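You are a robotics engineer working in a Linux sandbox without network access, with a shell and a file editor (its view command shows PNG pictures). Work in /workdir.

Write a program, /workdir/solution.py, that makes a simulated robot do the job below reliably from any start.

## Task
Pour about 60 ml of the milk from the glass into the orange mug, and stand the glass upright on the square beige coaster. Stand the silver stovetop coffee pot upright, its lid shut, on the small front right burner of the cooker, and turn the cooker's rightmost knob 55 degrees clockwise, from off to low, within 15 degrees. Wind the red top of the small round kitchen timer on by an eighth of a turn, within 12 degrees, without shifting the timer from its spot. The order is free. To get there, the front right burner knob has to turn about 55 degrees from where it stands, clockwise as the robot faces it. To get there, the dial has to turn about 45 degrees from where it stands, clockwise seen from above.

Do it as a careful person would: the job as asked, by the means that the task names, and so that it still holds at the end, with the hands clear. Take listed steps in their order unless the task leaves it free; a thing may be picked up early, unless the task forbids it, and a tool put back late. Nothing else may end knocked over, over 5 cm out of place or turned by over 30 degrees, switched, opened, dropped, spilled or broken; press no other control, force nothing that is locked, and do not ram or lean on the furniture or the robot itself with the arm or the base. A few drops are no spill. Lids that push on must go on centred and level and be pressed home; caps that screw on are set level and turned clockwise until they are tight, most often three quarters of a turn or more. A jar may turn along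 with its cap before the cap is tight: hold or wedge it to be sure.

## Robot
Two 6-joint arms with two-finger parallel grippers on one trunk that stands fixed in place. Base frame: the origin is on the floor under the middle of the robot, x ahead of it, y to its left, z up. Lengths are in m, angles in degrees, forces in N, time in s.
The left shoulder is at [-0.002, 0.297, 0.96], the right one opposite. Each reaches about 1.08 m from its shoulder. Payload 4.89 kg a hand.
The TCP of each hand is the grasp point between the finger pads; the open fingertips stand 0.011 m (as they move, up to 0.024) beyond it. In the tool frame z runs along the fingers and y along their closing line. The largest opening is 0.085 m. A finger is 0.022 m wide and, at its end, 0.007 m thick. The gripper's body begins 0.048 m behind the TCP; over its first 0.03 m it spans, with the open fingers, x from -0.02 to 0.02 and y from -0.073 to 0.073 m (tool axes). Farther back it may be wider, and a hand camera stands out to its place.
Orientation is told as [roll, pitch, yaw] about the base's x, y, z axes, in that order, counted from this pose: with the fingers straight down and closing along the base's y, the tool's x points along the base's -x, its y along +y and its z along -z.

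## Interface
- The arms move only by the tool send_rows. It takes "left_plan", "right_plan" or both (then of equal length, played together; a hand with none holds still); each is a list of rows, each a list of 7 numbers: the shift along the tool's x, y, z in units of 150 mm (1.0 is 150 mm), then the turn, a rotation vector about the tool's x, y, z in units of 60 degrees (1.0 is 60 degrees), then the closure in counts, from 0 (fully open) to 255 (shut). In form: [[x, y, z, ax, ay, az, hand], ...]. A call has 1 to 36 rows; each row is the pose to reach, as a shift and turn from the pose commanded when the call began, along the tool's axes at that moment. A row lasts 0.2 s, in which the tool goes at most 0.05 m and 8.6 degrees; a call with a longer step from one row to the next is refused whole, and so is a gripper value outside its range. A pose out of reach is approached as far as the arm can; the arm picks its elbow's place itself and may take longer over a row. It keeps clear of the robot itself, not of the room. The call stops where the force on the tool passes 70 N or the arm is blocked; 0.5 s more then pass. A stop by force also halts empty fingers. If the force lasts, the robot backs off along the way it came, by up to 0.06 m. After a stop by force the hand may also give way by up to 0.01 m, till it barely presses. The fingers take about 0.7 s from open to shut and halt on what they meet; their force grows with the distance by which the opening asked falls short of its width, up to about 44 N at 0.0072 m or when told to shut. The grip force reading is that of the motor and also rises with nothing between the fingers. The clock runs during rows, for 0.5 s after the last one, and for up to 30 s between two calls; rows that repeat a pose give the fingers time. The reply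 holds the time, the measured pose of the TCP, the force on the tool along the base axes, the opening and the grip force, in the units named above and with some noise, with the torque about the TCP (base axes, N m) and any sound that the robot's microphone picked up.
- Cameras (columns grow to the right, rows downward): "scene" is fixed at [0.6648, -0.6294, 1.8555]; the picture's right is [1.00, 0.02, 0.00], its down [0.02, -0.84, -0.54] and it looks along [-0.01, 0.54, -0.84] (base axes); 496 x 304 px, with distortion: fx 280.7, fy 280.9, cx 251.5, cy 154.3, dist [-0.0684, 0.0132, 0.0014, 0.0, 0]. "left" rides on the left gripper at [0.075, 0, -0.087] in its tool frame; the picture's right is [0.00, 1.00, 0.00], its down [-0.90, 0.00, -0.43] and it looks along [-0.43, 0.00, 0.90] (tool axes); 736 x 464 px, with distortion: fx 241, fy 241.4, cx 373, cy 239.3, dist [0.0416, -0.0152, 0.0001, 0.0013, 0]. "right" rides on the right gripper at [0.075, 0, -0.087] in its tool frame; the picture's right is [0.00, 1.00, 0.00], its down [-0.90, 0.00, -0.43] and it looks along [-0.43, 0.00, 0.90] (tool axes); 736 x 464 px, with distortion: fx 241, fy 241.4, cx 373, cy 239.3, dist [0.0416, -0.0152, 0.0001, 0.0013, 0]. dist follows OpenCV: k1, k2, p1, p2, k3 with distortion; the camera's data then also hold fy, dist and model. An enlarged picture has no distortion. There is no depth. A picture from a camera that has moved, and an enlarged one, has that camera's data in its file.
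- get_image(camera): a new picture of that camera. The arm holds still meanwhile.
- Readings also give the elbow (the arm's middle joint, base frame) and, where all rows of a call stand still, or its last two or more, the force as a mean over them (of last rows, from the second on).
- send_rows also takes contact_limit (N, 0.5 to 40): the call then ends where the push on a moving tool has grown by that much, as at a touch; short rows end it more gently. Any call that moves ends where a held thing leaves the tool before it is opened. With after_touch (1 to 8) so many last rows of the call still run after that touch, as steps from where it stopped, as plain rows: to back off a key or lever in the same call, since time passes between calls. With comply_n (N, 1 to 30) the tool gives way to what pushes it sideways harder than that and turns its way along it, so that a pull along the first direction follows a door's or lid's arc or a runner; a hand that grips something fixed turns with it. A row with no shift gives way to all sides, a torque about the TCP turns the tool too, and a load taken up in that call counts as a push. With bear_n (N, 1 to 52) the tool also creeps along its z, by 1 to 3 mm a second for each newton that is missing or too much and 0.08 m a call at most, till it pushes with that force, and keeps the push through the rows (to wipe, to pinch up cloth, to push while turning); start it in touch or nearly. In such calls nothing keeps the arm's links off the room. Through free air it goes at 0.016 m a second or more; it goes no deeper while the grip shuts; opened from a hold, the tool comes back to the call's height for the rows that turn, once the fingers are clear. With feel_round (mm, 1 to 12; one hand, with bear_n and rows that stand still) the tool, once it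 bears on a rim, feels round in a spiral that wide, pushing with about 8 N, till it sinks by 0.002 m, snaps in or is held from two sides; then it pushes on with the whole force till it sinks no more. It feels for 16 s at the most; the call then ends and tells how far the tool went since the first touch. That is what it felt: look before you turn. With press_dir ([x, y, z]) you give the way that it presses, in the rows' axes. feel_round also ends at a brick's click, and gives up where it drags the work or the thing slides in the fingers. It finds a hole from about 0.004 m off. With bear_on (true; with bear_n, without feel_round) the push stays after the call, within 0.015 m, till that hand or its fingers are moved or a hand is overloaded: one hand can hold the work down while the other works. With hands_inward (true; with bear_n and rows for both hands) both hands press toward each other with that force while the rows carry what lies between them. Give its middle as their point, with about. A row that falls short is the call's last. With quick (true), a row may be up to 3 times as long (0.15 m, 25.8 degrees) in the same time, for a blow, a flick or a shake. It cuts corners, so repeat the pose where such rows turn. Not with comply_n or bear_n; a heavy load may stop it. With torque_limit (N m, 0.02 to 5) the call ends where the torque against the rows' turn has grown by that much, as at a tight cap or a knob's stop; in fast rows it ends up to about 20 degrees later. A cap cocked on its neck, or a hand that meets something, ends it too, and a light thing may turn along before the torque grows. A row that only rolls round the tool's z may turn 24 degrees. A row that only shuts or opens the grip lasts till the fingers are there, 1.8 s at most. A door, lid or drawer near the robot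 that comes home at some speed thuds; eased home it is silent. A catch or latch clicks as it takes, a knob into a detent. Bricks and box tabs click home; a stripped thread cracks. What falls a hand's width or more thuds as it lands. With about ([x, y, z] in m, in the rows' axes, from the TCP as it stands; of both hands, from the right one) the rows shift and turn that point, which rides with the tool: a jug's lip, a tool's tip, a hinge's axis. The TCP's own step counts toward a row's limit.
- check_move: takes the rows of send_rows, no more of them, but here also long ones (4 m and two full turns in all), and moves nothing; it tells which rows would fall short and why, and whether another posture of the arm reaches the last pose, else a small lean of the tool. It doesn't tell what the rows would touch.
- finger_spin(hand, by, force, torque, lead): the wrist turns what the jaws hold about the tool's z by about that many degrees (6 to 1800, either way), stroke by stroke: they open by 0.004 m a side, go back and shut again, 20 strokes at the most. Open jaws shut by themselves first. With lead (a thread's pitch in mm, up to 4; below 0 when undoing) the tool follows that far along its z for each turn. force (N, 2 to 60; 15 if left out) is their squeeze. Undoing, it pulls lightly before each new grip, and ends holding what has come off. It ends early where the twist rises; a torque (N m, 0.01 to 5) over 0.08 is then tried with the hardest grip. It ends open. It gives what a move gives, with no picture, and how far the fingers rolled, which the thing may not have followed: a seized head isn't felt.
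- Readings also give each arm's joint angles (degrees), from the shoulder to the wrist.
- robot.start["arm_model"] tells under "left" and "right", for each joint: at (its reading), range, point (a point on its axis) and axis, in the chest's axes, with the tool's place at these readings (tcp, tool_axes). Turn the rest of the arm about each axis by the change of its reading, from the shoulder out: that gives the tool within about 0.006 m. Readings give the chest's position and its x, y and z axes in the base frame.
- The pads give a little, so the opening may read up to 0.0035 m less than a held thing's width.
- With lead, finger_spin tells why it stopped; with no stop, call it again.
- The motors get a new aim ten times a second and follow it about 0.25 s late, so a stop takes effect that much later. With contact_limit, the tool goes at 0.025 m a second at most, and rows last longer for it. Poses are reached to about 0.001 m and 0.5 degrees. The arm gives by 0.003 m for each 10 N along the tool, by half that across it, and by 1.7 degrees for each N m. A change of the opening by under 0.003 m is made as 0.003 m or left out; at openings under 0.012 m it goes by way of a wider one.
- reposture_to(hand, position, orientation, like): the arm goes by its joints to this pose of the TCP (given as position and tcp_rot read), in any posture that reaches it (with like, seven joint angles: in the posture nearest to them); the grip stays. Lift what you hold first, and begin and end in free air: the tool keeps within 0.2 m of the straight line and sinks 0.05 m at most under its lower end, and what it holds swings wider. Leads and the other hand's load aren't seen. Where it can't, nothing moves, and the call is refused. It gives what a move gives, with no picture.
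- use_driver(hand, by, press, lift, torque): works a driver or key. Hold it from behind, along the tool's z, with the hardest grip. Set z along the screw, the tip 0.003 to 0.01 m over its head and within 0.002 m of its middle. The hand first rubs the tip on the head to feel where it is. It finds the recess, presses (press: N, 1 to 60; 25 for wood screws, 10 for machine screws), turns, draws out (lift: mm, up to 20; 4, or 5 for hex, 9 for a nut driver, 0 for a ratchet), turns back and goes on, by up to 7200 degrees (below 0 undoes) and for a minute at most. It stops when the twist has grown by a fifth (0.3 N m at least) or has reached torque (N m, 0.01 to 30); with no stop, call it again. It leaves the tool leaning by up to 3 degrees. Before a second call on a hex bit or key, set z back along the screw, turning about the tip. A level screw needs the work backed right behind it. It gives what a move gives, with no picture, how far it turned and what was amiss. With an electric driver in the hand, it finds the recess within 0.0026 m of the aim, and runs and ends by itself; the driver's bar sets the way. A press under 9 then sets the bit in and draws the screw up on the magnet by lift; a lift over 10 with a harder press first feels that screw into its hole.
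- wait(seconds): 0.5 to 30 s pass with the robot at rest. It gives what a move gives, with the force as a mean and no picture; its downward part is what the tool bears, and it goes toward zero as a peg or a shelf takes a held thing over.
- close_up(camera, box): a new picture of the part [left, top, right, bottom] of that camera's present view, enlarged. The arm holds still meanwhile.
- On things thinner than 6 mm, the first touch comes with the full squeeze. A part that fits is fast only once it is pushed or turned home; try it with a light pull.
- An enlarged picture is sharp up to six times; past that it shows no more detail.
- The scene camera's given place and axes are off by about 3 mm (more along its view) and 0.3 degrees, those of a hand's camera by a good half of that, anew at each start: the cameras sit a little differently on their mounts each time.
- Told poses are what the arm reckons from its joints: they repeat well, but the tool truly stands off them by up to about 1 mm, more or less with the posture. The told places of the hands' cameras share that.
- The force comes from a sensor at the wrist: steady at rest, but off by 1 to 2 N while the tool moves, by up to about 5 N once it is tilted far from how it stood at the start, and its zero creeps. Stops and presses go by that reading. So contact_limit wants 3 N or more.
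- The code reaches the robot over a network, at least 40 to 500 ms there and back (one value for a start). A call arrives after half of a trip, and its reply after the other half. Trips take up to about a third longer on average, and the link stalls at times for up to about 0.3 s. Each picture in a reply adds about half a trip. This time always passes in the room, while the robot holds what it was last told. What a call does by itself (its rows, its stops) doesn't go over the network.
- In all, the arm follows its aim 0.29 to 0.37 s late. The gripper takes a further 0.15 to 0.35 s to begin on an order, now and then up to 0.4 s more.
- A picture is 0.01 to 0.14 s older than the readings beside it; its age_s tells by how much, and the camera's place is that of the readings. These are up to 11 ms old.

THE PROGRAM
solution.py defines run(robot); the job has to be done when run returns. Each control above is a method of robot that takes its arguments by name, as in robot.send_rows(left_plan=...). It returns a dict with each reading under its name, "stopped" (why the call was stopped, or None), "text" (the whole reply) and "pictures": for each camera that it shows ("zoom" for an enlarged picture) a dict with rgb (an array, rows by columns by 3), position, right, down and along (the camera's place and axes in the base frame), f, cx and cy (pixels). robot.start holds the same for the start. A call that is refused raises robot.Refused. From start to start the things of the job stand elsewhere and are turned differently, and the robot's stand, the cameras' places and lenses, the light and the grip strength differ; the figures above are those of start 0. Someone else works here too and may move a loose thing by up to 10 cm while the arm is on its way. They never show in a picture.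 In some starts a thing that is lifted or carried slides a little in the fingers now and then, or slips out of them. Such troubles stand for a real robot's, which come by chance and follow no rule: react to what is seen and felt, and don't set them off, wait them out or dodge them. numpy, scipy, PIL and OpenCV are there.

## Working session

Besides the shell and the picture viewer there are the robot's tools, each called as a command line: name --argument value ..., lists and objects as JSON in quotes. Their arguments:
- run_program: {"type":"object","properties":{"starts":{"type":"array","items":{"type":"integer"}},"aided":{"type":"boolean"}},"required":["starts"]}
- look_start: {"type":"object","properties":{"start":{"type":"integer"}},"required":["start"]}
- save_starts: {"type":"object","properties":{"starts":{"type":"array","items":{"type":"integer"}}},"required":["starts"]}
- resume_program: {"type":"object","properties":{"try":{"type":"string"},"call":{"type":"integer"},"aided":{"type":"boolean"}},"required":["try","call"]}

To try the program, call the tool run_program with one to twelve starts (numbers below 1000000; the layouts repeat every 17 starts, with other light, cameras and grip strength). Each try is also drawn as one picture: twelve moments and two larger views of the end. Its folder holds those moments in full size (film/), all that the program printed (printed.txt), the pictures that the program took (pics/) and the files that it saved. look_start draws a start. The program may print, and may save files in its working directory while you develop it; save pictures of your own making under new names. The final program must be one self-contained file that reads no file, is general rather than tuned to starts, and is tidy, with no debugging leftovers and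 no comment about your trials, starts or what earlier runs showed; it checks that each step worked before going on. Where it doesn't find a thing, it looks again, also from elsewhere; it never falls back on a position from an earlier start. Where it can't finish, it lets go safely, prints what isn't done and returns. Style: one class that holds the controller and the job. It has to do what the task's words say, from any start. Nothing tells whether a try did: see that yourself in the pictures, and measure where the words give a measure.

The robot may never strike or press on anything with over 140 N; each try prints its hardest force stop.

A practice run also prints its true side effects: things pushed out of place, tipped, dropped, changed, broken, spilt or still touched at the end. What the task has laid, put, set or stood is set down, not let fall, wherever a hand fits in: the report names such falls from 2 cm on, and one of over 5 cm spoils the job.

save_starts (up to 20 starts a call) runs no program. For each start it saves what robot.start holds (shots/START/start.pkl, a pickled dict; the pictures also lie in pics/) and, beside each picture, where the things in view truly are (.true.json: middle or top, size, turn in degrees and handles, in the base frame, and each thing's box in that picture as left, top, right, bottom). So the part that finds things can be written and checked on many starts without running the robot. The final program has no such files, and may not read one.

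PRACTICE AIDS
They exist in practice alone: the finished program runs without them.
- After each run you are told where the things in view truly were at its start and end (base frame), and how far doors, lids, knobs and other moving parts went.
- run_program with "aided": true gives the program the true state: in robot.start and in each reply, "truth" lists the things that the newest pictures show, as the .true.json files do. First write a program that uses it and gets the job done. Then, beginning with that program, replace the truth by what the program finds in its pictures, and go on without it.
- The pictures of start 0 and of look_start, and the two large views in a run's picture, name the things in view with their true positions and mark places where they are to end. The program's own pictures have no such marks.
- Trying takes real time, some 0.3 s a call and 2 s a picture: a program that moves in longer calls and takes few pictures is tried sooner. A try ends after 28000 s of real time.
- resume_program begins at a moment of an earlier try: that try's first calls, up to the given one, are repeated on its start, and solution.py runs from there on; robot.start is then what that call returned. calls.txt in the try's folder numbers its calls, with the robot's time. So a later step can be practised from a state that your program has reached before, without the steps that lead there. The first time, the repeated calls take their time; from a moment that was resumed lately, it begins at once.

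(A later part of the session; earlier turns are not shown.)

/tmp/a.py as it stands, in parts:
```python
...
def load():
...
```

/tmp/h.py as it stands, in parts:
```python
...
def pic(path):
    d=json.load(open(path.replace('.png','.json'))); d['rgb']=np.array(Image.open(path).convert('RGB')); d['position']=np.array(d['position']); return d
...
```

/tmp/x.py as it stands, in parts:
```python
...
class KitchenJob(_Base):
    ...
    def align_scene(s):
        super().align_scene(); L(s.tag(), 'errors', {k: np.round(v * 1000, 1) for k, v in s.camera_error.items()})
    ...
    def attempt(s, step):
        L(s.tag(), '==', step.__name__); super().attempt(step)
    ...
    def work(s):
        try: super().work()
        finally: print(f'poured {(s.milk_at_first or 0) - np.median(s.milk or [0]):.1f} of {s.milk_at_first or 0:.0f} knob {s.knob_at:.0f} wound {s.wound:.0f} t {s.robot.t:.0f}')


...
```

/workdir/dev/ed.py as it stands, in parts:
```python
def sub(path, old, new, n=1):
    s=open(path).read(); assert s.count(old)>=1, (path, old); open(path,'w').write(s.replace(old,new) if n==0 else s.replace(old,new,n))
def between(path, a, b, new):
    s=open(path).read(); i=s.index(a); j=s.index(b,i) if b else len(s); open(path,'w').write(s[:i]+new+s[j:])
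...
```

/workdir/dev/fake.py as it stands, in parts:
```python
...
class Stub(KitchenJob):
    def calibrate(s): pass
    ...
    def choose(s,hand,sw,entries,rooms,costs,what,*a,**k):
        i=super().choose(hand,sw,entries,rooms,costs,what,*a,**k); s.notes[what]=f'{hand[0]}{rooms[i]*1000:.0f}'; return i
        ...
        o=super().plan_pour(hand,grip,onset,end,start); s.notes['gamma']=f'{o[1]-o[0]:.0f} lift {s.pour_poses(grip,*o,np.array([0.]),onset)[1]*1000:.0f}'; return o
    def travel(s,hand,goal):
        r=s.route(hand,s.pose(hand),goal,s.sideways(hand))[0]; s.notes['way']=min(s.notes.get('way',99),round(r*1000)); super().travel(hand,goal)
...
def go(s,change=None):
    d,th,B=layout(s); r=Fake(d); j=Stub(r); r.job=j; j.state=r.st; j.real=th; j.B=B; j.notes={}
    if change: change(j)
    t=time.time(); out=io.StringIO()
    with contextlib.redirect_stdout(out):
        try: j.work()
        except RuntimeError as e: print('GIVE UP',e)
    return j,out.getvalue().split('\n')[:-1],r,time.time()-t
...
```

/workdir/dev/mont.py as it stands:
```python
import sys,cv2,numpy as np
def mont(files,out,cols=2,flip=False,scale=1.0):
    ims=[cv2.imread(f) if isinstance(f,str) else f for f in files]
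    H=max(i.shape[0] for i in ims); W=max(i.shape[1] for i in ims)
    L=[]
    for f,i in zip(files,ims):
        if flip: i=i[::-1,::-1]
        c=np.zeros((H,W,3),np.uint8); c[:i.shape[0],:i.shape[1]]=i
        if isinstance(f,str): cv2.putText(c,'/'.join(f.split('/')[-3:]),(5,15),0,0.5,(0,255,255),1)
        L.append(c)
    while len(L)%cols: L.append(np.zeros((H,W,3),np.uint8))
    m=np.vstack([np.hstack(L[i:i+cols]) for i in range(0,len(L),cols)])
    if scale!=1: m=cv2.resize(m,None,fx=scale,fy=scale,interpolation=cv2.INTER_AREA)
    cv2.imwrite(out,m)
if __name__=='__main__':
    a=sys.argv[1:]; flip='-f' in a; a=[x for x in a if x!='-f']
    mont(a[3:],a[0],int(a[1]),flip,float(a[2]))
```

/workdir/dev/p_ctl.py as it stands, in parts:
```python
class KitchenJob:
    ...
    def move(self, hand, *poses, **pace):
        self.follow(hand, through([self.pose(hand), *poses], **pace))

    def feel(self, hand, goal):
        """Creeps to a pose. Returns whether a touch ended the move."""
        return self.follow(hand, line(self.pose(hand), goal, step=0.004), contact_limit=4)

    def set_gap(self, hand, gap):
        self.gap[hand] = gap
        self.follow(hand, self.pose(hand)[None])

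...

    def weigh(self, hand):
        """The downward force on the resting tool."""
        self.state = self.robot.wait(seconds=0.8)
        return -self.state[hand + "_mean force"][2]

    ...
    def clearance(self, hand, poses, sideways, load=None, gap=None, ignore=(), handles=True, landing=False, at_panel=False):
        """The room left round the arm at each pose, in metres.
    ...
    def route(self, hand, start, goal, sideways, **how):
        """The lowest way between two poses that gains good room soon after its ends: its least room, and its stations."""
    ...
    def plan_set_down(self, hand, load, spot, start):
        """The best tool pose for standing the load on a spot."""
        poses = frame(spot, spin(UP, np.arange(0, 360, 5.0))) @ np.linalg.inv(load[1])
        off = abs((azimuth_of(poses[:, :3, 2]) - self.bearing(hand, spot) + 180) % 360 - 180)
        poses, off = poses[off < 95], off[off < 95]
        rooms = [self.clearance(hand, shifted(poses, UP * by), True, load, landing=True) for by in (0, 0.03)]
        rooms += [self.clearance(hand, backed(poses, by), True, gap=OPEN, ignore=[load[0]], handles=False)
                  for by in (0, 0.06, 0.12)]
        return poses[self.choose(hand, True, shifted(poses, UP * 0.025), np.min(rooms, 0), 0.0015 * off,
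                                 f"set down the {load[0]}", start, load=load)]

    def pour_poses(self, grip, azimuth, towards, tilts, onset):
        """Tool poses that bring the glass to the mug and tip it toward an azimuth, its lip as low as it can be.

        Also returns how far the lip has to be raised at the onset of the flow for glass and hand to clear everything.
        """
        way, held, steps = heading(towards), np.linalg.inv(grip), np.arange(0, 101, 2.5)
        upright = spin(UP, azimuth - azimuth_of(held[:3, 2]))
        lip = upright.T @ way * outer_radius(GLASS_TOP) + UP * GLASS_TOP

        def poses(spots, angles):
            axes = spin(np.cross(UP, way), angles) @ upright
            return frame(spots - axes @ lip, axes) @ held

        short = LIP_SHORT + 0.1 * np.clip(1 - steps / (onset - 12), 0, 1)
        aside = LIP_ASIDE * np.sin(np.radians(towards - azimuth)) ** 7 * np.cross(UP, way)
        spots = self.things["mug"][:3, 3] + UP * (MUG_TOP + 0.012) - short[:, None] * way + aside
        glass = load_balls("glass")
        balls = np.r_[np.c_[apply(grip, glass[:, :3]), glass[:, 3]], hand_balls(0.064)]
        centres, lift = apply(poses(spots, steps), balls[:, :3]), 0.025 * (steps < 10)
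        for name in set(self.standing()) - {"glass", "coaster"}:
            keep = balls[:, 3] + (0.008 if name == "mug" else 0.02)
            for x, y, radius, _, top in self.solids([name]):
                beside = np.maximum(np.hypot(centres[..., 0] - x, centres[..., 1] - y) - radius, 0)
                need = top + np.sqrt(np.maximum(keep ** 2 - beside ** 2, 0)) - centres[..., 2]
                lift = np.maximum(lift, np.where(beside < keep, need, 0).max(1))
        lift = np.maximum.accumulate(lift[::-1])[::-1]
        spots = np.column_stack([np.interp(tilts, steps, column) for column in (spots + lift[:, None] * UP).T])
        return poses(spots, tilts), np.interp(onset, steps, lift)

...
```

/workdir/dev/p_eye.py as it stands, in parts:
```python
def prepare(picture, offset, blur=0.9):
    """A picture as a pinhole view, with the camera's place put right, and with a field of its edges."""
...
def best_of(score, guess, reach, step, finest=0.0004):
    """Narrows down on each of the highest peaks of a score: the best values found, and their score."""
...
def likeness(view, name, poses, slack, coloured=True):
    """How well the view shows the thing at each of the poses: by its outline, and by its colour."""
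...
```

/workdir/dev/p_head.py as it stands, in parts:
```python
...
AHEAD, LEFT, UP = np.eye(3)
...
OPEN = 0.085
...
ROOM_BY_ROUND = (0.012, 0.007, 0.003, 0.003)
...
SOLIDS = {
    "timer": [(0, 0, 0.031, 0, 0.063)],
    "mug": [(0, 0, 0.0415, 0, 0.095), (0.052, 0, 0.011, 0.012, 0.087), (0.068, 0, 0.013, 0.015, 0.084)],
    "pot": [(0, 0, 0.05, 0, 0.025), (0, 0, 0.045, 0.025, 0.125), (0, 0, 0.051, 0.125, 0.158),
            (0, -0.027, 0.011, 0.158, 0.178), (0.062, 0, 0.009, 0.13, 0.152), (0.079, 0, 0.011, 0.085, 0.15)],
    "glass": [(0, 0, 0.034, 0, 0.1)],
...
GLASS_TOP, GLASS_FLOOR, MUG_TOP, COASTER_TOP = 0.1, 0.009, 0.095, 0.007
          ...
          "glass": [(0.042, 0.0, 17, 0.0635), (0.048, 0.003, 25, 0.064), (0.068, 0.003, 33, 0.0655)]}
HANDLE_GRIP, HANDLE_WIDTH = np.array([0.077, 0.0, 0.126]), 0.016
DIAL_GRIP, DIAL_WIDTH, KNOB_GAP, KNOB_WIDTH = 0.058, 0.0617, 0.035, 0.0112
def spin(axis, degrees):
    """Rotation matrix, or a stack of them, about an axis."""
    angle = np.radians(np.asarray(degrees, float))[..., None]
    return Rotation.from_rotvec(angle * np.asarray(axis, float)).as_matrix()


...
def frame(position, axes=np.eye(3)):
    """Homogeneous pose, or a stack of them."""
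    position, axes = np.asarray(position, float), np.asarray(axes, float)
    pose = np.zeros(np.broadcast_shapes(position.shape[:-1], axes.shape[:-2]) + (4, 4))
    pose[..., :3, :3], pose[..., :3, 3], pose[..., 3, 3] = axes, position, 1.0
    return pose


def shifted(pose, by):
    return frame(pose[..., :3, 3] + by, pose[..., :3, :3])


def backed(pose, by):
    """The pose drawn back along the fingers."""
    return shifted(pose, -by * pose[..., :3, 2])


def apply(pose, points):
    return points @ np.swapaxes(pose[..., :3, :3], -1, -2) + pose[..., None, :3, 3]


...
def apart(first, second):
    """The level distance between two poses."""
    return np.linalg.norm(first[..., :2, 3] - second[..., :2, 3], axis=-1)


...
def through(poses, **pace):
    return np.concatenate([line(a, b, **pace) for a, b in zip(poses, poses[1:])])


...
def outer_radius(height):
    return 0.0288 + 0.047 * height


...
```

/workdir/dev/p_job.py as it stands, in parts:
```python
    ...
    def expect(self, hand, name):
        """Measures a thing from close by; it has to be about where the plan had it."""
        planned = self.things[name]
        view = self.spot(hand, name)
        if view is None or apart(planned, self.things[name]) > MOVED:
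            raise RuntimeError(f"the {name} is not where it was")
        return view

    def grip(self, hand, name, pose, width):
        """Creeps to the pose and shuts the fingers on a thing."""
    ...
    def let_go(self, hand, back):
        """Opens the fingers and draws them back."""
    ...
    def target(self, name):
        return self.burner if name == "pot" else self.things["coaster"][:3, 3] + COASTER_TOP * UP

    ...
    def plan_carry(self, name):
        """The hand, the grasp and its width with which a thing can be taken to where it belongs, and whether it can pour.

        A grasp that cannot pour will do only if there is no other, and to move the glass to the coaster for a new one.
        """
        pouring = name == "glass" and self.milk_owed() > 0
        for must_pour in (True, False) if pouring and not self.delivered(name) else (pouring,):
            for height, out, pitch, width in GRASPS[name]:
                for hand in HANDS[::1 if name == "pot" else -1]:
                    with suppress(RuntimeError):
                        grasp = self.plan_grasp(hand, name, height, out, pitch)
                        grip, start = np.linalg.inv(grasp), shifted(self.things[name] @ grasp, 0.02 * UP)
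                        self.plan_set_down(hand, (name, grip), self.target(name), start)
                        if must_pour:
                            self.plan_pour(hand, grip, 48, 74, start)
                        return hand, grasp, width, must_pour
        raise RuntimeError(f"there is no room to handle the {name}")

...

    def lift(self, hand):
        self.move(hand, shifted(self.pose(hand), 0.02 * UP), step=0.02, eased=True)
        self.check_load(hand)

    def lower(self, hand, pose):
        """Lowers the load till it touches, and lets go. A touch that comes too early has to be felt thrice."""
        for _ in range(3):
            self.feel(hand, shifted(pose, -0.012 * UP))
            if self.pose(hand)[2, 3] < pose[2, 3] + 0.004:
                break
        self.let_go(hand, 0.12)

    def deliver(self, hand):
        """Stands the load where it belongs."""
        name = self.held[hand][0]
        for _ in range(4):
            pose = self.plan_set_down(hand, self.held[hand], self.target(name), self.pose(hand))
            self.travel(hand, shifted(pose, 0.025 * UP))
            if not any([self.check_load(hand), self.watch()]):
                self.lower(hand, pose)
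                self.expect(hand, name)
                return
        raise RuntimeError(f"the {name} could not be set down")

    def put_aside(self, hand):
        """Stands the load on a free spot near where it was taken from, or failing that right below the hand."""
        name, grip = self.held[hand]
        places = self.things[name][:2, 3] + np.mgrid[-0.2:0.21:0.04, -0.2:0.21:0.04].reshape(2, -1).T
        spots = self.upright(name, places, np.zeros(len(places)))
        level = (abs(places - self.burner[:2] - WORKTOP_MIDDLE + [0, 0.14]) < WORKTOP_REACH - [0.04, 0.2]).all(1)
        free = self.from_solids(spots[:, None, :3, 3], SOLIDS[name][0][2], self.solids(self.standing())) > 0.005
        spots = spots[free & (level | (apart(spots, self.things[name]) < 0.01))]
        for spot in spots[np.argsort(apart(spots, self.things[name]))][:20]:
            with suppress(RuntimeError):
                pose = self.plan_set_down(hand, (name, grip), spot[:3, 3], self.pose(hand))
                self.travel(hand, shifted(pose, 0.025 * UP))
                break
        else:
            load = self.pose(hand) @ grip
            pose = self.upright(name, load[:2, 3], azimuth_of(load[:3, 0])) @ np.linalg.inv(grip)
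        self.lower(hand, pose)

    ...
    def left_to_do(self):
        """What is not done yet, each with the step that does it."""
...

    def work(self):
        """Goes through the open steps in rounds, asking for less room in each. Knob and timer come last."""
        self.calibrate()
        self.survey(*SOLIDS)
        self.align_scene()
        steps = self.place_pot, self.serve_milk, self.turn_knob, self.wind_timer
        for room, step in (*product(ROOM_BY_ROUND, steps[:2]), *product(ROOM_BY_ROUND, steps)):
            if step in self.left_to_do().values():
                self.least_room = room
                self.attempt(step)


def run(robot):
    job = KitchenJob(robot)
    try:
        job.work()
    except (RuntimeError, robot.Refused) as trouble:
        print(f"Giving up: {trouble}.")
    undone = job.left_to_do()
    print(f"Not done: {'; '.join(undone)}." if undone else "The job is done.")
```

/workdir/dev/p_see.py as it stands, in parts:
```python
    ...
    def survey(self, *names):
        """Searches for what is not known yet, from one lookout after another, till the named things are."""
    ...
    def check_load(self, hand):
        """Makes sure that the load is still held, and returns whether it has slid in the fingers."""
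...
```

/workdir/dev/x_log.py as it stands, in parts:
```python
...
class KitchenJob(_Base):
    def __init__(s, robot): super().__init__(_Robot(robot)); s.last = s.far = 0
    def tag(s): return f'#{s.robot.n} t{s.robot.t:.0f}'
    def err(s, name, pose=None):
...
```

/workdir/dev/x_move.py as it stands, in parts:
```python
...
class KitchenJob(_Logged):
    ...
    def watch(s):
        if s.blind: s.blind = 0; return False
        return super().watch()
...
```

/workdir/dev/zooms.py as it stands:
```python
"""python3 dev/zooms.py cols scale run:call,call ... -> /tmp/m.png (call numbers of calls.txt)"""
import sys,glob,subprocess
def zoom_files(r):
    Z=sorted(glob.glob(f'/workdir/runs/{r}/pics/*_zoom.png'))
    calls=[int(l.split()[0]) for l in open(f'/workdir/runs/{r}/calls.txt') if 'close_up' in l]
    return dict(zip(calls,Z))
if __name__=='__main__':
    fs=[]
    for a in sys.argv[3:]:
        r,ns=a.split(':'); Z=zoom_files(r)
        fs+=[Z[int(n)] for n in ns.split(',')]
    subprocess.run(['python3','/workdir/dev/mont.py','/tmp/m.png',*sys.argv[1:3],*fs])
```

```bash
cd /workdir; cat > /tmp/ev.py <<'E'
exec(open('/tmp/h.py').read())
import time
takes=pickle.load(open('/tmp/takes.pkl','rb'))
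def estimate(view,tool,grip,gap,rotpen,xr,rr):
    ways=np.array([np.cross(LEFT,grip[:3,2]),LEFT,grip[:3,2]])
    def grips(v): return frame(np.zeros(3),spin(LEFT,v[...,3]))@shifted(grip,v[...,:3]@ways)
    def score(v,slack):
        poses=grips(v); height=-(poses[:,:3,3]*poses[:,:3,2]).sum(1)
        misfit=abs(gap-0.0004-2*outer_radius(height))-0.0011
        return likeness(view,'glass',tool@poses,slack,False)-300*np.maximum(misfit,0)-rotpen*abs(v[:,3])
    near,match=best_of(score,np.zeros(4),[0.003,0.001,0.002,1],[0.001,0.001,0.001,1])
    far,better=best_of(score,[0,near[1],-0.014,0],[xr,0,0.022,rr],[0.002,0.002,0.002,2])
    return near,match,far,better,grips
out=[]
for t in takes:
    for r in t['rows']:
        view=prepare(pic(r['file']),t['cal'],1.8)
        near,m,far,b,_=estimate(view,r['tool'],t['grip'],r['gap'],0.012,0.004,6)
        out.append((t['run'],r['call'],r['upright'],1000*(r['true_h']-t['h']),r['true_rot'],m,b,*(far[:3]*1000),far[3],*(near[:3]*1000),near[3]))
pickle.dump(out,open('/tmp/out.pkl','wb'))
A=np.array([o[2:] for o in out],float)
print('near match (no slide)',np.percentile(A[abs(A[:,1])<4,3],[0,1,5,50]))
for o in out:
    e=-o[9]-o[3]
    if o[6]>o[5]+0.01 and (abs(o[9])>4 or abs(o[10])>3) or abs(o[3])>6: print(o[0],o[1],o[2],'true %.0f rot %.0f near %.2f far %.2f xyz %.1f %.1f %.1f rot %.1f'%o[3:11],'ERR %.0f'%e if abs(e)>4 else '')
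E
time python3 /tmp/ev.py
```

```text
near match (no slide) [0.226 0.281 0.344 0.522]
010_start22 65 False true 2 rot -1 near 0.34 far 0.37 xyz -3.7 -1.4 -19.8 rot 0.0 ERR 18
011_start29 86 True true -4 rot 3 near 0.31 far 0.45 xyz -0.4 0.2 7.9 rot -1.7 
011_start30 73 True true 1 rot 3 near 0.48 far 0.56 xyz 0.6 -0.6 0.6 rot -4.3 
011_start30 99 True true -4 rot 2 near 0.47 far 0.60 xyz -0.6 0.6 4.3 rot -1.9 
011_start30 101 True true -4 rot -2 near 0.34 far 0.37 xyz -0.5 -1.0 4.6 rot -1.7 
011_start30 119 True true -4 rot -2 near 0.30 far 0.45 xyz -0.6 -0.2 4.5 rot -1.8 
011_start30 121 True true -3 rot -2 near 0.44 far 0.55 xyz -0.7 0.0 4.8 rot -1.6 
011_start32 102 True true -3 rot 1 near 0.31 far 0.45 xyz -4.0 -0.8 4.5 rot 0.0 
011_start32 114 True true -2 rot 1 near 0.35 far 0.49 xyz -4.0 -1.0 4.5 rot 0.0 
011_start32 124 False true -3 rot -1 near 0.28 far 0.40 xyz -4.0 -1.4 4.5 rot 0.0 
011_start32 136 True true -3 rot 0 near 0.26 far 0.33 xyz -6.2 0.8 4.6 rot -0.1 
011_start32 145 True true -3 rot 1 near 0.23 far 0.47 xyz -6.2 -1.4 5.8 rot -0.3 
011_start32 204 True true -5 rot -1 near 0.38 far 0.61 xyz -1.8 0.4 6.8 rot -0.5 
011_start32 206 True true -5 rot -0 near 0.42 far 0.51 xyz -2.3 1.8 6.6 rot -0.3 
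012_start41 353 False true 22 rot -2 near 0.03 far 0.29 xyz -2.0 -0.2 -23.8 rot 0.0 
012_start41 361 True true 22 rot 2 near 0.12 far 0.28 xyz -1.1 -0.6 -22.2 rot 0.0 
012_start41 363 True true 22 rot 1 near 0.17 far 0.39 xyz -0.6 -1.8 -21.2 rot -2.2 
012_start41 368 True true 23 rot -1 near 0.20 far 0.38 xyz -0.6 -1.8 -21.2 rot -2.2 
013_start42 71 True true 18 rot 1 near -0.09 far 0.50 xyz 1.6 -0.6 -16.4 rot 0.3 
013_start42 78 True true 18 rot 1 near -0.12 far 0.37 xyz 0.5 -1.4 -17.8 rot 0.0 
013_start42 88 False true 20 rot 0 near -0.13 far 0.30 xyz -1.2 0.4 -29.8 rot -0.3 ERR 9
013_start42 93 True true 20 rot -2 near -0.10 far 0.48 xyz 1.1 -0.2 -16.6 rot 0.8 
013_start42 98 True true 17 rot 0 near -0.10 far 0.47 xyz 1.1 -0.6 -16.6 rot 0.8 
013_start42 108 False true 18 rot -1 near -0.10 far 0.36 xyz -0.7 0.0 -30.3 rot 0.0 ERR 13
013_start42 116 True true 18 rot 1 near -0.08 far 0.47 xyz 1.1 -0.6 -16.4 rot 0.8 
013_start42 118 True true 18 rot 1 near -0.07 far 0.49 xyz 1.1 0.4 -16.4 rot 0.8 
013_start44 90 True true -3 rot 1 near 0.34 far 0.47 xyz 0.6 -1.8 6.9 rot -1.4 
013_start44 95 True true -2 rot 1 near 0.35 far 0.40 xyz 0.8 -1.0 7.4 rot -1.1 ERR -5
013_start60 98 True true 1 rot 0 near 0.52 far 0.57 xyz -2.9 -0.4 2.6 rot -3.9 
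014_start11 153 True true 23 rot 1 near -0.12 far 0.43 xyz 1.1 0.4 -21.8 rot 0.4 
014_start11 164 True true 23 rot 1 near -0.11 far 0.39 xyz 0.7 -0.6 -22.5 rot 0.9 
014_start11 178 False true 23 rot 1 near -0.10 far 0.33 xyz 1.5 0.2 -21.4 rot 0.7 
014_start11 188 True true 23 rot 1 near -0.14 far 0.34 xyz 1.2 1.0 -23.4 rot 3.3 
014_start11 190 True true 22 rot 1 near -0.08 far 0.36 xyz 1.5 1.0 -21.7 rot 0.7 
014_start11 201 True true 22 rot 1 near -0.09 far 0.39 xyz 1.8 1.4 -22.2 rot 0.1 
014_start5 222 True true 7 rot 0 near 0.41 far 0.47 xyz -2.1 0.0 -4.6 rot -1.6 
014_start5 224 True true 8 rot 0 near 0.36 far 0.50 xyz -4.5 0.6 -5.7 rot -0.3 
real	0m20.299s
user	0m19.276s
sys	0m1.180s
```

```bash
cd /workdir; python3 - <<'E'
exec(open('/workdir/dev/ed.py').read())
between(S,'''        view = self.look_at(hand, name, self.pose(hand) @ grip)

        def grips''','''        if slid:
''','''        view = self.look_at(hand, name, self.pose(hand) @ grip)
        ways = np.array([np.cross(LEFT, grip[:3, 2]), LEFT, grip[:3, 2]])

        def grips(values):
            return frame(np.zeros(3), spin(LEFT, values[..., 3])) @ shifted(grip, values[..., :3] @ ways)

        def score(values, slack):
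            """The glass tapers, so the fingers' gap has to agree with the height at which they hold it."""
            poses = grips(values)
            width = 2 * outer_radius(np.linalg.inv(poses)[:, 2, 3]) + 0.0004
            misfit = np.maximum(abs(self.state[hand + "_finger_gap"] - width) - 0.0011, 0)
            return likeness(view, name, self.pose(hand) @ poses, slack, False) - 300 * misfit - 0.012 * abs(values[:, 3])

        near, match = best_of(score, np.zeros(4), [0.003, 0.001, 0.002, 1], [0.001, 0.001, 0.001, 1])
        far, better = best_of(score, [0, near[1], -0.01, 0], [0.004, 0, 0.026, 6], [0.002, 0.002, 0.002, 2])
        ends = apply(np.array([grip, grips(far)]), np.array([0 * UP, GLASS_TOP * UP]))
        slid = better > match + 0.08 and np.linalg.norm(ends[1] - ends[0], axis=1).max() > 0.005
''')
E
sed -n '/def check_load/,/def note_milk/p' dev/p_see.py; cat dev/ed.py
cat > /tmp/ev2.py <<'E'
exec(open('/tmp/h.py').read())
takes=pickle.load(open('/tmp/takes.pkl','rb'))
class J(KitchenJob):
    def __init__(s): s.milk=[]
    def pose(s,h): return s.tool
    def look_at(s,*a): return s.view
    def grips(s,h): return True
E=[]
for t in takes:
    j=J(); j.held={'h':('glass',t['grip'])}
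    for r in t['rows']:
        j.view=prepare(pic(r['file']),t['cal'],1.8); j.tool=r['tool']; j.state={'h_finger_gap':r['gap']}
        slid=j.check_load('h'); g=j.held['h'][1]; h=np.linalg.inv(g)[2,3]; e=1000*(h-r['true_h']); E.append(e)
        rot=np.degrees(np.arccos(min(1,g[:3,2]@t['grip'][:3,2])))
        if slid or abs(e)>5: print(t['run'],r['call'],r['upright'],'SLID' if slid else '',f"true {1000*(r['true_h']-t['h']):.0f} err {e:.0f} rot {rot:.0f} true {r['true_rot']:.0f}")
print(np.percentile(np.abs(E),[50,95,100]))
E
python3 /tmp/ev2.py
```

```text
    def check_load(self, hand):
        """Makes sure that the load is still held, and returns whether it has slid in the fingers."""
        name, grip = self.held[hand]
        if not self.grips(hand):
            raise RuntimeError(f"the {name} has slipped out of the fingers")
        if name != "glass":
            return False
        view = self.look_at(hand, name, self.pose(hand) @ grip)
        ways = np.array([np.cross(LEFT, grip[:3, 2]), LEFT, grip[:3, 2]])

        def grips(values):
            return frame(np.zeros(3), spin(LEFT, values[..., 3])) @ shifted(grip, values[..., :3] @ ways)

        def score(values, slack):
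            """The glass tapers, so the fingers' gap has to agree with the height at which they hold it."""
            poses = grips(values)
            width = 2 * outer_radius(np.linalg.inv(poses)[:, 2, 3]) + 0.0004
            misfit = np.maximum(abs(self.state[hand + "_finger_gap"] - width) - 0.0011, 0)
            return likeness(view, name, self.pose(hand) @ poses, slack, False) - 300 * misfit - 0.012 * abs(values[:, 3])

        near, match = best_of(score, np.zeros(4), [0.003, 0.001, 0.002, 1], [0.001, 0.001, 0.001, 1])
        far, better = best_of(score, [0, near[1], -0.01, 0], [0.004, 0, 0.026, 6], [0.002, 0.002, 0.002, 2])
        ends = apply(np.array([grip, grips(far)]), np.array([0 * UP, GLASS_TOP * UP]))
        slid = better > match + 0.08 and np.linalg.norm(ends[1] - ends[0], axis=1).max() > 0.005
        if slid:
            self.held[hand] = (name, grips(far))
        self.note_milk(view, self.pose(hand) @ grips(far if slid else near))
        return slid

    def note_milk(self, view, pose):
def sub(path, old, new, n=1):
    s=open(path).read(); assert s.count(old)>=1, (path, old); open(path,'w').write(s.replace(old,new) if n==0 else s.replace(old,new,n))
def between(path, a, b, new):
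    s=open(path).read(); i=s.index(a); j=s.index(b,i) if b else len(s); open(path,'w').write(s[:i]+new+s[j:])
H,P,E,C,S,J=[f'/workdir/dev/p_{n}.py' for n in ('head','prof','eye','ctl','see','job')]
X='/workdir/dev/x_log.py'; F='/workdir/dev/fake.py'
011_start29 86 True SLID true -4 err -4 rot 1 true 3
011_start30 119 True SLID true -4 err -0 rot 2 true -2
011_start32 102 True SLID true -3 err -1 rot 0 true 1
011_start32 189 False  true -5 err 5 rot 0 true 0
011_start32 204 True SLID true -5 err -2 rot 0 true -1
012_start41 353 False SLID true 22 err 1 rot 0 true -2
013_start42 71 True SLID true 18 err -2 rot 0 true 1
013_start44 90 True SLID true -3 err -4 rot 2 true 1
013_start60 110 False SLID true 0 err 2 rot 3 true 0
014_start11 153 True SLID true 23 err -2 rot 0 true 1
014_start5 173 True  true 5 err -5 rot 0 true 1
014_start5 222 True  true 7 err -7 rot 0 true 0
014_start5 224 True SLID true 8 err -2 rot 0 true 0
[0.668 3.72  7.03 ]
```

```bash
cd /workdir; python3 dev/zooms.py 3 0.6 014_start14:167,168,169,170,171,172,185,186,187; grep -h "inspect coaster" runs/014_start{0,3,5,8}/log.txt | tail -40 | cut -c1-130
```

```text
#226 t169 inspect coaster 0.27 [ 0.475 -0.398  0.91 ] yaw 23 err [26.9 12.6  0. ] [0.24 0.25 0.27]
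#244 t198 inspect coaster 0.26 [ 0.474 -0.396  0.91 ] yaw 26 err [26.2 15.   0. ] [0.23 0.26 0.13]
#247 t198 inspect coaster 0.21 [ 0.489 -0.388  0.91 ] yaw 30 err [41.1 23.   0. ] [0.19 0.21 0.13]
#250 t198 inspect coaster 0.26 [ 0.474 -0.396  0.91 ] yaw 26 err [26.1 15.   0. ] [0.23 0.25 0.26]
#265 t204 inspect coaster 0.22 [ 0.489 -0.388  0.91 ] yaw 30 err [41.1 23.   0. ] [0.22 0.22 0.13]
#268 t204 inspect coaster 0.28 [ 0.474 -0.396  0.91 ] yaw 26 err [26.1 15.   0. ] [0.23 0.23 0.28]
#271 t204 inspect coaster 0.35 [ 0.448 -0.408  0.91 ] yaw 18 err [0.3 3.5 0. ] [0.22 0.23 0.35]
#286 t204 inspect coaster 0.2 [ 0.482 -0.399  0.91 ] yaw 16 err [33.6 12.3  0. ] [0.2  0.19 0.15]
#296 t211 inspect coaster 0.24 [ 0.489 -0.388  0.91 ] yaw 30 err [41.1 23.   0. ] [0.23 0.24 0.13]
#304 t216 inspect coaster 0.24 [ 0.866 -0.079  0.91 ] yaw 43 err [418.1 332.5   0. ] [0.   0.24 0.  ]
#307 t216 inspect coaster 0.25 [ 0.866 -0.079  0.91 ] yaw -48 err [418.1 332.5   0. ] [0.   0.25 0.  ]
#310 t216 inspect coaster 0.32 [ 0.875 -0.097  0.91 ] yaw 27 err [427.3 314.2   0. ] [0.   0.32 0.  ]
#318 t223 inspect coaster 0.21 [0.58  0.089 0.91 ] yaw -0 err [132.1 499.7   0. ] [0.11 0.21 0.13]
#326 t230 inspect coaster 0.53 [ 0.447 -0.41   0.91 ] yaw 16 err [-1.2  1.   0. ] [0.41 0.53 0.35]
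#329 t230 inspect coaster 0.11 [ 0.981 -0.332  0.91 ] yaw 31 err [533.4  78.7   0. ] [0.11 0.   0.  ]
#332 t230 inspect coaster 0.12 [ 0.98  -0.332  0.91 ] yaw -58 err [532.4  79.3   0. ] [0.12 0.   0.  ]
#342 t241 inspect coaster 0.22 [ 0.48  -0.393  0.91 ] yaw 31 err [32.1 17.7  0. ] [0.22 0.15 0.11]
#345 t241 inspect coaster 0.45 [ 0.452 -0.413  0.91 ] yaw 17 err [ 4.4 -2.2  0. ] [0.22 0.45 0.28]
#348 t241 inspect coaster 0.47 [ 0.452 -0.413  0.91 ] yaw 17 err [ 4.3 -2.2  0. ] [0.24 0.47 0.31]
#22 t3 inspect coaster 0.82 [ 0.892 -0.373  0.91 ] yaw 13 err [-0.3  1.1  0. ] [0.73 0.82 0.67]
#55 t24 inspect coaster 0.8 [ 0.891 -0.373  0.91 ] yaw 13 err [-0.6  1.1  0. ] [0.73 0.8  0.69]
#87 t40 inspect coaster 0.79 [ 0.892 -0.373  0.91 ] yaw 13 err [-0.5  0.7  0. ] [0.73 0.79 0.71]
#179 t140 inspect coaster 0.25 [ 0.858 -0.371  0.91 ] yaw 5 err [-33.7   3.1   0. ] [0.25 0.   0.  ]
#182 t140 inspect coaster 0.27 [ 0.859 -0.371  0.91 ] yaw 4 err [-33.3   3.    0. ] [0.27 0.   0.  ]
#185 t140 inspect coaster 0.31 [ 0.794 -0.27   0.91 ] yaw -5 err [-98.3 104.2   0. ] [0.   0.   0.31]
#205 t156 inspect coaster 0.66 [ 0.891 -0.374  0.91 ] yaw 12 err [-0.5 -0.2  0. ] [0.47 0.66 0.66]
#208 t156 inspect coaster 0.04 [ 0.883 -0.284  0.91 ] yaw 1 err [-8.5 90.2  0. ] [0.   0.   0.04]
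#278 t222 inspect coaster 0.52 [ 0.892 -0.374  0.91 ] yaw 13 err [-0.   0.2  0. ] [0.47 0.39 0.52]
#22 t3 inspect coaster 0.89 [ 0.555 -0.43   0.91 ] yaw 51 err [ 0.5 -0.9  0. ] [0.86 0.89 0.73]
#25 t3 inspect coaster 0.89 [ 0.555 -0.43   0.91 ] yaw -39 err [ 0.5 -0.9  0. ] [0.87 0.89 0.74]
#60 t26 inspect coaster 0.87 [ 0.555 -0.43   0.91 ] yaw -39 err [ 0.  -1.2  0. ] [0.86 0.87 0.72]
#94 t43 inspect coaster 0.88 [ 0.555 -0.43   0.91 ] yaw -39 err [ 0.  -0.9  0. ] [0.87 0.88 0.72]
#127 t90 inspect coaster 0.0 [ 0.555 -0.412  0.91 ] yaw -30 err [ 0.  17.1  0. ] [0.]
#127 t90 inspect coaster 0.0 [ 0.567 -0.406  0.91 ] yaw -30 err [12.  23.1  0. ] [0.]
#128 t90 inspect coaster 0.0 [ 0.529 -0.492  0.91 ] yaw 15 err [-26.2 -63.1   0. ] [0.]
#183 t138 inspect coaster 0.79 [ 0.553 -0.427  0.91 ] yaw 51 err [-1.5  1.8  0. ] [0.79 0.   0.14]
#186 t138 inspect coaster 0.8 [ 0.553 -0.427  0.91 ] yaw -39 err [-1.5  1.8  0. ] [0.8  0.   0.14]
#189 t138 inspect coaster 0.31 [ 0.654 -0.563  0.91 ] yaw 51 err [  99.3 -134.2    0. ] [0.31 0.   0.  ]
#192 t138 inspect coaster 0.0 [ 0.613 -0.507  0.91 ] yaw -55 err [ 58.2 -78.4   0. ] [0. 0. 0.]
#248 t190 inspect coaster 0.61 [ 0.555 -0.43   0.91 ] yaw -39 err [ 0.5 -1.3  0. ] [0.55 0.61 0.54]
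```

View /tmp/m.png

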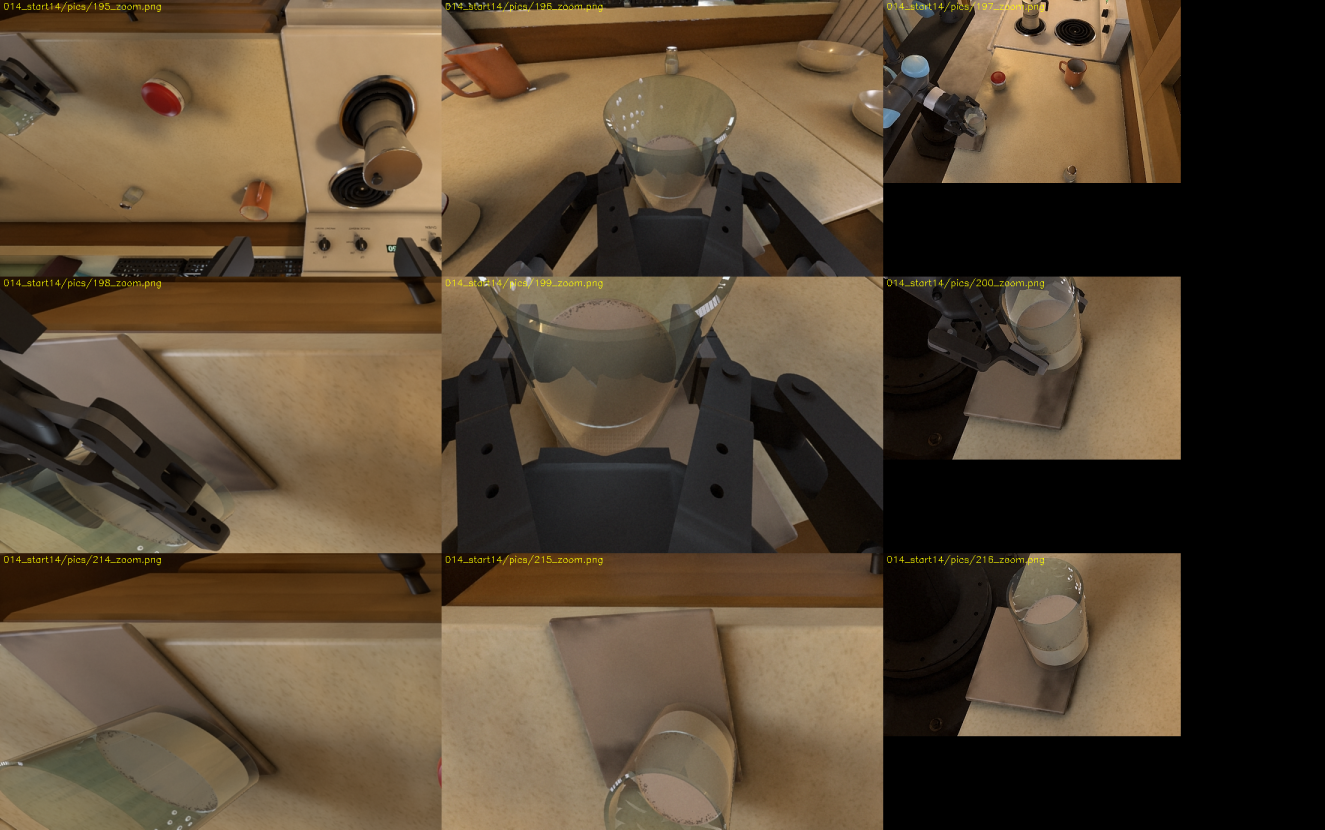

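```bash
cd /workdir; python3 - <<'E'
exec(open('/workdir/dev/ed.py').read())
sub(H,'''HANDLE_GRIP, HANDLE_WIDTH''','''LIFTS = {"pot": 0.04 * UP, "glass": 0.03 * UP}
HANDLE_GRIP, HANDLE_WIDTH''')
between(C,'''        rooms = [self.clearance(hand, shifted(poses, UP * by), True, load, landing=True)''','''    def pour_poses''','''        hovers = shifted(poses, LIFTS[load[0]])
        rooms = [self.clearance(hand, part, True, load, landing=True) for part in (poses, hovers)]
        rooms += [self.clearance(hand, backed(poses, by), True, gap=OPEN, ignore=[load[0]], handles=False)
                  for by in (0, 0.06, 0.12)]
        return poses[self.choose(hand, True, hovers, np.min(rooms, 0), 0.0015 * off, f"set down the {load[0]}", start,
                                 load=load)]

''')
sub(J,'shifted(self.things[name] @ grasp, 0.02 * UP)','shifted(self.things[name] @ grasp, LIFTS[name])')
between(J,'    def lift(self, hand):','    def put_aside','''    def lift(self, hand):
        self.move(hand, shifted(self.pose(hand), LIFTS[self.held[hand][0]]), step=0.02, eased=True)
        self.check_load(hand)

    def lower(self, hand, pose):
        """Lowers the load till it touches, and lets go. A touch that comes too early has to be felt thrice.

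        The load has then slid, and the opened fingers go on down, since the pot's wide top would stick between them.
        """
        for _ in range(3):
            self.feel(hand, shifted(pose, -0.03 * UP))
            if self.pose(hand)[2, 3] < pose[2, 3] + 0.004:
                break
        else:
            self.set_gap(hand, OPEN)
            self.move(hand, pose, step=0.004)
        self.let_go(hand, 0.12)

    def deliver(self, hand):
        """Stands the load where it belongs, with a look on the way before the hand hides that place."""
        name = self.held[hand][0]
        for _ in range(5):
            pose = self.plan_set_down(hand, self.held[hand], self.target(name), self.pose(hand))
            hover = shifted(pose, LIFTS[name])
            way = through([self.pose(hand), *self.route(hand, self.pose(hand), hover, True)[1]], step=0.01)
            for station in *way[apart(way, hover) > 0.12][-1:], hover:
                self.travel(hand, station)
                if any([self.check_load(hand), self.watch()]):
                    break
            else:
                self.lower(hand, pose)
                self.expect(hand, name)
                return
        raise RuntimeError(f"the {name} could not be set down")

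''')
sub(J,'self.travel(hand, shifted(pose, 0.025 * UP))\n                break','self.travel(hand, shifted(pose, LIFTS[name]))\n                break')
between(J,'    def work(self):','''

def run(robot)''','''    def work(self):
        """Goes through the open steps in rounds, asking for less room in each. The timer runs down, so it comes last."""
        self.calibrate()
        self.survey(*SOLIDS)
        self.align_scene()
        carrying = [self.place_pot, self.serve_milk]
        for steps in carrying, [self.turn_knob, *carrying], [self.wind_timer]:
            for room, step in product(ROOM_BY_ROUND, steps):
                if step in self.left_to_do().values():
                    self.least_room = room
                    self.attempt(step)
''')
between(C,'    def weigh(self, hand):','    def travel(','')
sub(X,'''    def tag(s):''','''    def weigh(s, hand): return 0
    def tag(s):''')
E
cat dev/fake.py; python3 dev/fake.py 2>&1 | tail -40
```

```text
"""Kinematic stand-in for the robot: exercises planning and job logic, vision stubbed by the saved truth."""
import pickle, json, time, sys, types, io, contextlib
exec(open('/workdir/solution.py').read().split('\n# DEV')[0])
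np.set_printoptions(precision=3,suppress=True,linewidth=200)
def truth_things(T):
    out={}
    for n,k,off in (('glass','milk glass',0),('mug','mug',0.0195),('pot','stovetop coffee pot',0.019),('timer','kitchen timer',0),('coaster','coaster',0),('shaker','salt shaker',0)):
        if k in T:
            p=np.array(T[k]['centre'])-off*heading(T[k]['yaw']); p[2]=T[k]['foot_top_z'][0]
            out[n]=frame(p,spin(UP,T[k]['yaw']))
    return out
def layout(s):
    d=pickle.load(open(f'/workdir/shots/{s}/start.pkl','rb')); T={}
    for c in ['scene','left','right']:
        for t in json.load(open(f'/workdir/shots/{s}/pics/000_{c}.true.json'))['things']: T.setdefault(t['name'],t)
    th=truth_things(T)
    return d,th,np.array(T['front right burner']['top'])
class Fake:
    class Refused(Exception): pass
    def __init__(s,start):
        s.start=start; s.st={k:v for k,v in start.items() if k!='pictures'}; s.st['stopped']=None; s.t=0; s.log=[]
    def put(s,h,P,side):
        s.st[h+'_position']=P[:3,3].copy(); s.st[h+'_tcp_rot']=Rotation.from_matrix(P[:3,:3]@FINGERS_DOWN).as_euler('xyz',degrees=True)
        s.st[h+'_joint angles']=[0,0,0,0,0,-90 if side else 90,0]
    def send_rows(s,left_plan=None,right_plan=None,contact_limit=None,bear_n=None):
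        h='left' if left_plan else 'right'; R=np.array(left_plan or right_plan); j=s.job
        assert len(R)<=36
        P=j.pose(h)@frame(R[:,:3]*0.15,Rotation.from_rotvec(np.radians(R[:,3:6]*60)).as_matrix())
        Q=np.r_[j.pose(h)[None],P]; D=np.linalg.inv(Q[:-1])@Q[1:]
        if np.linalg.norm(D[:,:3,3],axis=1).max()>0.05 or np.degrees(Rotation.from_matrix(D[:,:3,:3]).magnitude()).max()>8.6: raise ValueError('long row')
        slack=j.arm(h,P,j.sideways(h))[1].min()
        if slack<-1: s.log.append(f'slack {slack:.0f}')
        s.t+=0.2*len(R)+0.7; s.put(h,P[-1],j.sideways(h)); gap=OPEN*(1-R[-1,6]/255)
        for n,p in [*j.real.items(),('knob',frame(j.burner+KNOB_FROM_BURNER))] if j.burner is not None else []:
            if R[-1,6]>250: gap=j.width[h]
        if h in j.held: j.real[j.held[h][0]]=P[-1]@j.held[h][1]
        s.st[h+'_finger_gap']=gap; s.st=dict(s.st); return s.st
    def wait(s,seconds): s.t+=seconds; s.st['left_mean force']=s.st['right_mean force']=[0,0,0]; return s.st
    def reposture_to(s,hand,position,orientation,like):
        s.t+=4; s.put(hand,frame(position,Rotation.from_euler('xyz',orientation,degrees=True).as_matrix()@FINGERS_DOWN),like[5]<0); return s.st
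class Stub(KitchenJob):
    def calibrate(s): pass
    def find_cooker(s): s.burner=s.B
    def overview(s,*a): return {}
    def find(s,name,*a):
        if name in s.real: s.things[name]=s.upright(name,s.real[name][:2,3],azimuth_of(s.real[name][:3,0]))
    def inspect(s,name,pose,*a): return np.ones(1),pose
    def spot(s,hand,name):
        if name=='glass': s.milk.append(130 if s.milk_at_first is None else 70)
        return 1
    def check_load(s,hand):
        if s.held[hand][0]=='glass': s.spot(hand,'glass')
        return False
    def read_knob(s,hand,knob): s.knob_at=55 if hasattr(s,'kk') else 0; s.kk=1; return knob
    def choose(s,hand,sw,entries,rooms,costs,what,*a,**k):
        i=super().choose(hand,sw,entries,rooms,costs,what,*a,**k); s.notes[what]=f'{hand[0]}{rooms[i]*1000:.0f}'; return i
    def plan_pour(s,hand,grip,onset,end,start=None):
        o=super().plan_pour(hand,grip,onset,end,start); s.notes['gamma']=f'{o[1]-o[0]:.0f} lift {s.pour_poses(grip,*o,np.array([0.]),onset)[1]*1000:.0f}'; return o
    def travel(s,hand,goal):
        r=s.route(hand,s.pose(hand),goal,s.sideways(hand))[0]; s.notes['way']=min(s.notes.get('way',99),round(r*1000)); super().travel(hand,goal)
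    def take(s,name,hand,grasp,width): s.notes[name]=s.notes.get(name,'')+f'{hand[0]}{width*1000:.1f}/'; super().take(name,hand,grasp,width)
    def plan_swing(s,*a): r=super().plan_swing(*a); s.notes['swing']=round(r[1]); return r
import warnings; warnings.simplefilter('ignore')
timer_side=lambda *a:(0,1); timer_wound=lambda *a:a[2]
def go(s,change=None):
    d,th,B=layout(s); r=Fake(d); j=Stub(r); r.job=j; j.state=r.st; j.real=th; j.B=B; j.notes={}
    if change: change(j)
    t=time.time(); out=io.StringIO()
    with contextlib.redirect_stdout(out):
        try: j.work()
        except RuntimeError as e: print('GIVE UP',e)
    return j,out.getvalue().split('\n')[:-1],r,time.time()-t
if __name__=='__main__':
    for s in map(int,sys.argv[1:] or range(17)):
        j,out,r,t=go(s); print(s,list(j.left_to_do()),f'sim {r.t:.0f} cpu {t:.0f}',' '.join(f"{k.replace('the ','').replace(' ','_')}:{v}" for k,v in j.notes.items()),r.log,[o[9:] for o in out],flush=True)
0 [] sim 154 cpu 2 way:23 take_pot:l27 set_down_pot:l42 pot:l81.0/ take_glass:r14 set_down_glass:r21 pour:r29 gamma:-80 lift 21 glass:r63.5/ turn_knob:l29 wind_timer:r34 [] []
1 [] sim 145 cpu 1 way:19 take_pot:l16 set_down_pot:l42 pot:l81.0/ take_glass:r14 set_down_glass:r25 pour:r35 gamma:60 lift 15 glass:r63.5/ turn_knob:l34 wind_timer:r46 [] []
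2 [] sim 151 cpu 2 way:21 take_pot:l42 set_down_pot:l37 pot:l81.0/ take_glass:r14 set_down_glass:r25 pour:r35 gamma:-70 lift 15 glass:r63.5/ turn_knob:l29 wind_timer:r46 [] []
3 [] sim 151 cpu 2 take_pot:l31 turn_pot:l49 swing:54 pot:l16.0/l81.0/ way:19 set_down_pot:l42 take_glass:r14 set_down_glass:r19 pour:r35 gamma:50 lift 15 glass:r63.5/ turn_knob:l29 wind_timer:r46 [] []
4 [] sim 138 cpu 2 take_pot:l41 set_down_pot:l42 pot:l81.0/ way:20 take_glass:r14 set_down_glass:r21 pour:r20 gamma:-50 lift 15 glass:r63.5/ turn_knob:l29 wind_timer:r41 [] []
5 [] sim 153 cpu 2 way:17 take_pot:l17 set_down_pot:l41 pot:l81.0/ take_glass:r14 set_down_glass:r21 pour:r35 gamma:-60 lift 15 glass:r63.5/ turn_knob:l22 wind_timer:r46 [] []
6 [] sim 146 cpu 1 way:23 take_pot:l38 set_down_pot:l42 pot:l81.0/ take_glass:r14 set_down_glass:r21 pour:r34 gamma:70 lift 14 glass:r63.5/ turn_knob:l29 wind_timer:r46 [] []
7 [] sim 145 cpu 1 way:25 take_pot:l40 set_down_pot:l42 pot:l81.0/ take_glass:r14 set_down_glass:r21 pour:r36 gamma:60 lift 14 glass:r63.5/ turn_knob:l29 wind_timer:r30 [] []
8 [] sim 148 cpu 1 way:25 take_pot:r19 set_down_pot:r42 pot:r81.0/ take_glass:r14 set_down_glass:r21 pour:r36 gamma:60 lift 14 glass:r63.5/ turn_knob:l29 wind_timer:r46 [] []
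9 [] sim 154 cpu 2 take_pot:l39 turn_pot:l39 swing:-112 pot:l16.0/l81.0/ way:24 set_down_pot:l42 take_glass:r22 set_down_glass:r50 pour:r23 gamma:80 lift 27 glass:r65.5/ turn_knob:l29 wind_timer:r46 [] []
10 [] sim 144 cpu 1 way:24 take_pot:l16 set_down_pot:l41 pot:l81.0/ take_glass:r14 set_down_glass:r21 pour:r36 gamma:50 lift 14 glass:r63.5/ turn_knob:l43 wind_timer:r46 [] []
11 [] sim 146 cpu 1 way:22 take_pot:l37 set_down_pot:l42 pot:l81.0/ take_glass:r14 set_down_glass:r21 pour:r35 gamma:70 lift 15 glass:r63.5/ turn_knob:l29 wind_timer:l46 [] []
12 [] sim 145 cpu 1 way:22 take_pot:l19 set_down_pot:l42 pot:l81.0/ take_glass:r14 set_down_glass:r21 pour:r35 gamma:60 lift 15 glass:r63.5/ turn_knob:l29 wind_timer:r46 [] []
13 [] sim 151 cpu 1 way:20 take_pot:l38 set_down_pot:l42 pot:l81.0/ take_glass:r12 set_down_glass:r21 pour:r35 gamma:-80 lift 15 glass:r63.5/ turn_knob:l26 wind_timer:r46 [] []
14 [] sim 144 cpu 1 way:25 take_pot:l40 set_down_pot:l38 pot:l81.0/ take_glass:r14 set_down_glass:r25 pour:r35 gamma:60 lift 15 glass:r63.5/ turn_knob:l29 wind_timer:r46 [] []
15 [] sim 154 cpu 2 way:13 take_pot:l13 set_down_pot:l42 pot:l81.0/ take_glass:r14 set_down_glass:r21 pour:r36 gamma:-60 lift 14 glass:r63.5/ turn_knob:l29 wind_timer:r46 [] []
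16 [] sim 167 cpu 1 way:23 take_pot:l39 turn_pot:l30 swing:-124 pot:l16.0/l81.0/ set_down_pot:l42 take_glass:r14 set_down_glass:r21 pour:r35 gamma:60 lift 15 glass:r63.5/ turn_knob:l29 wind_timer:r33 [] []
```

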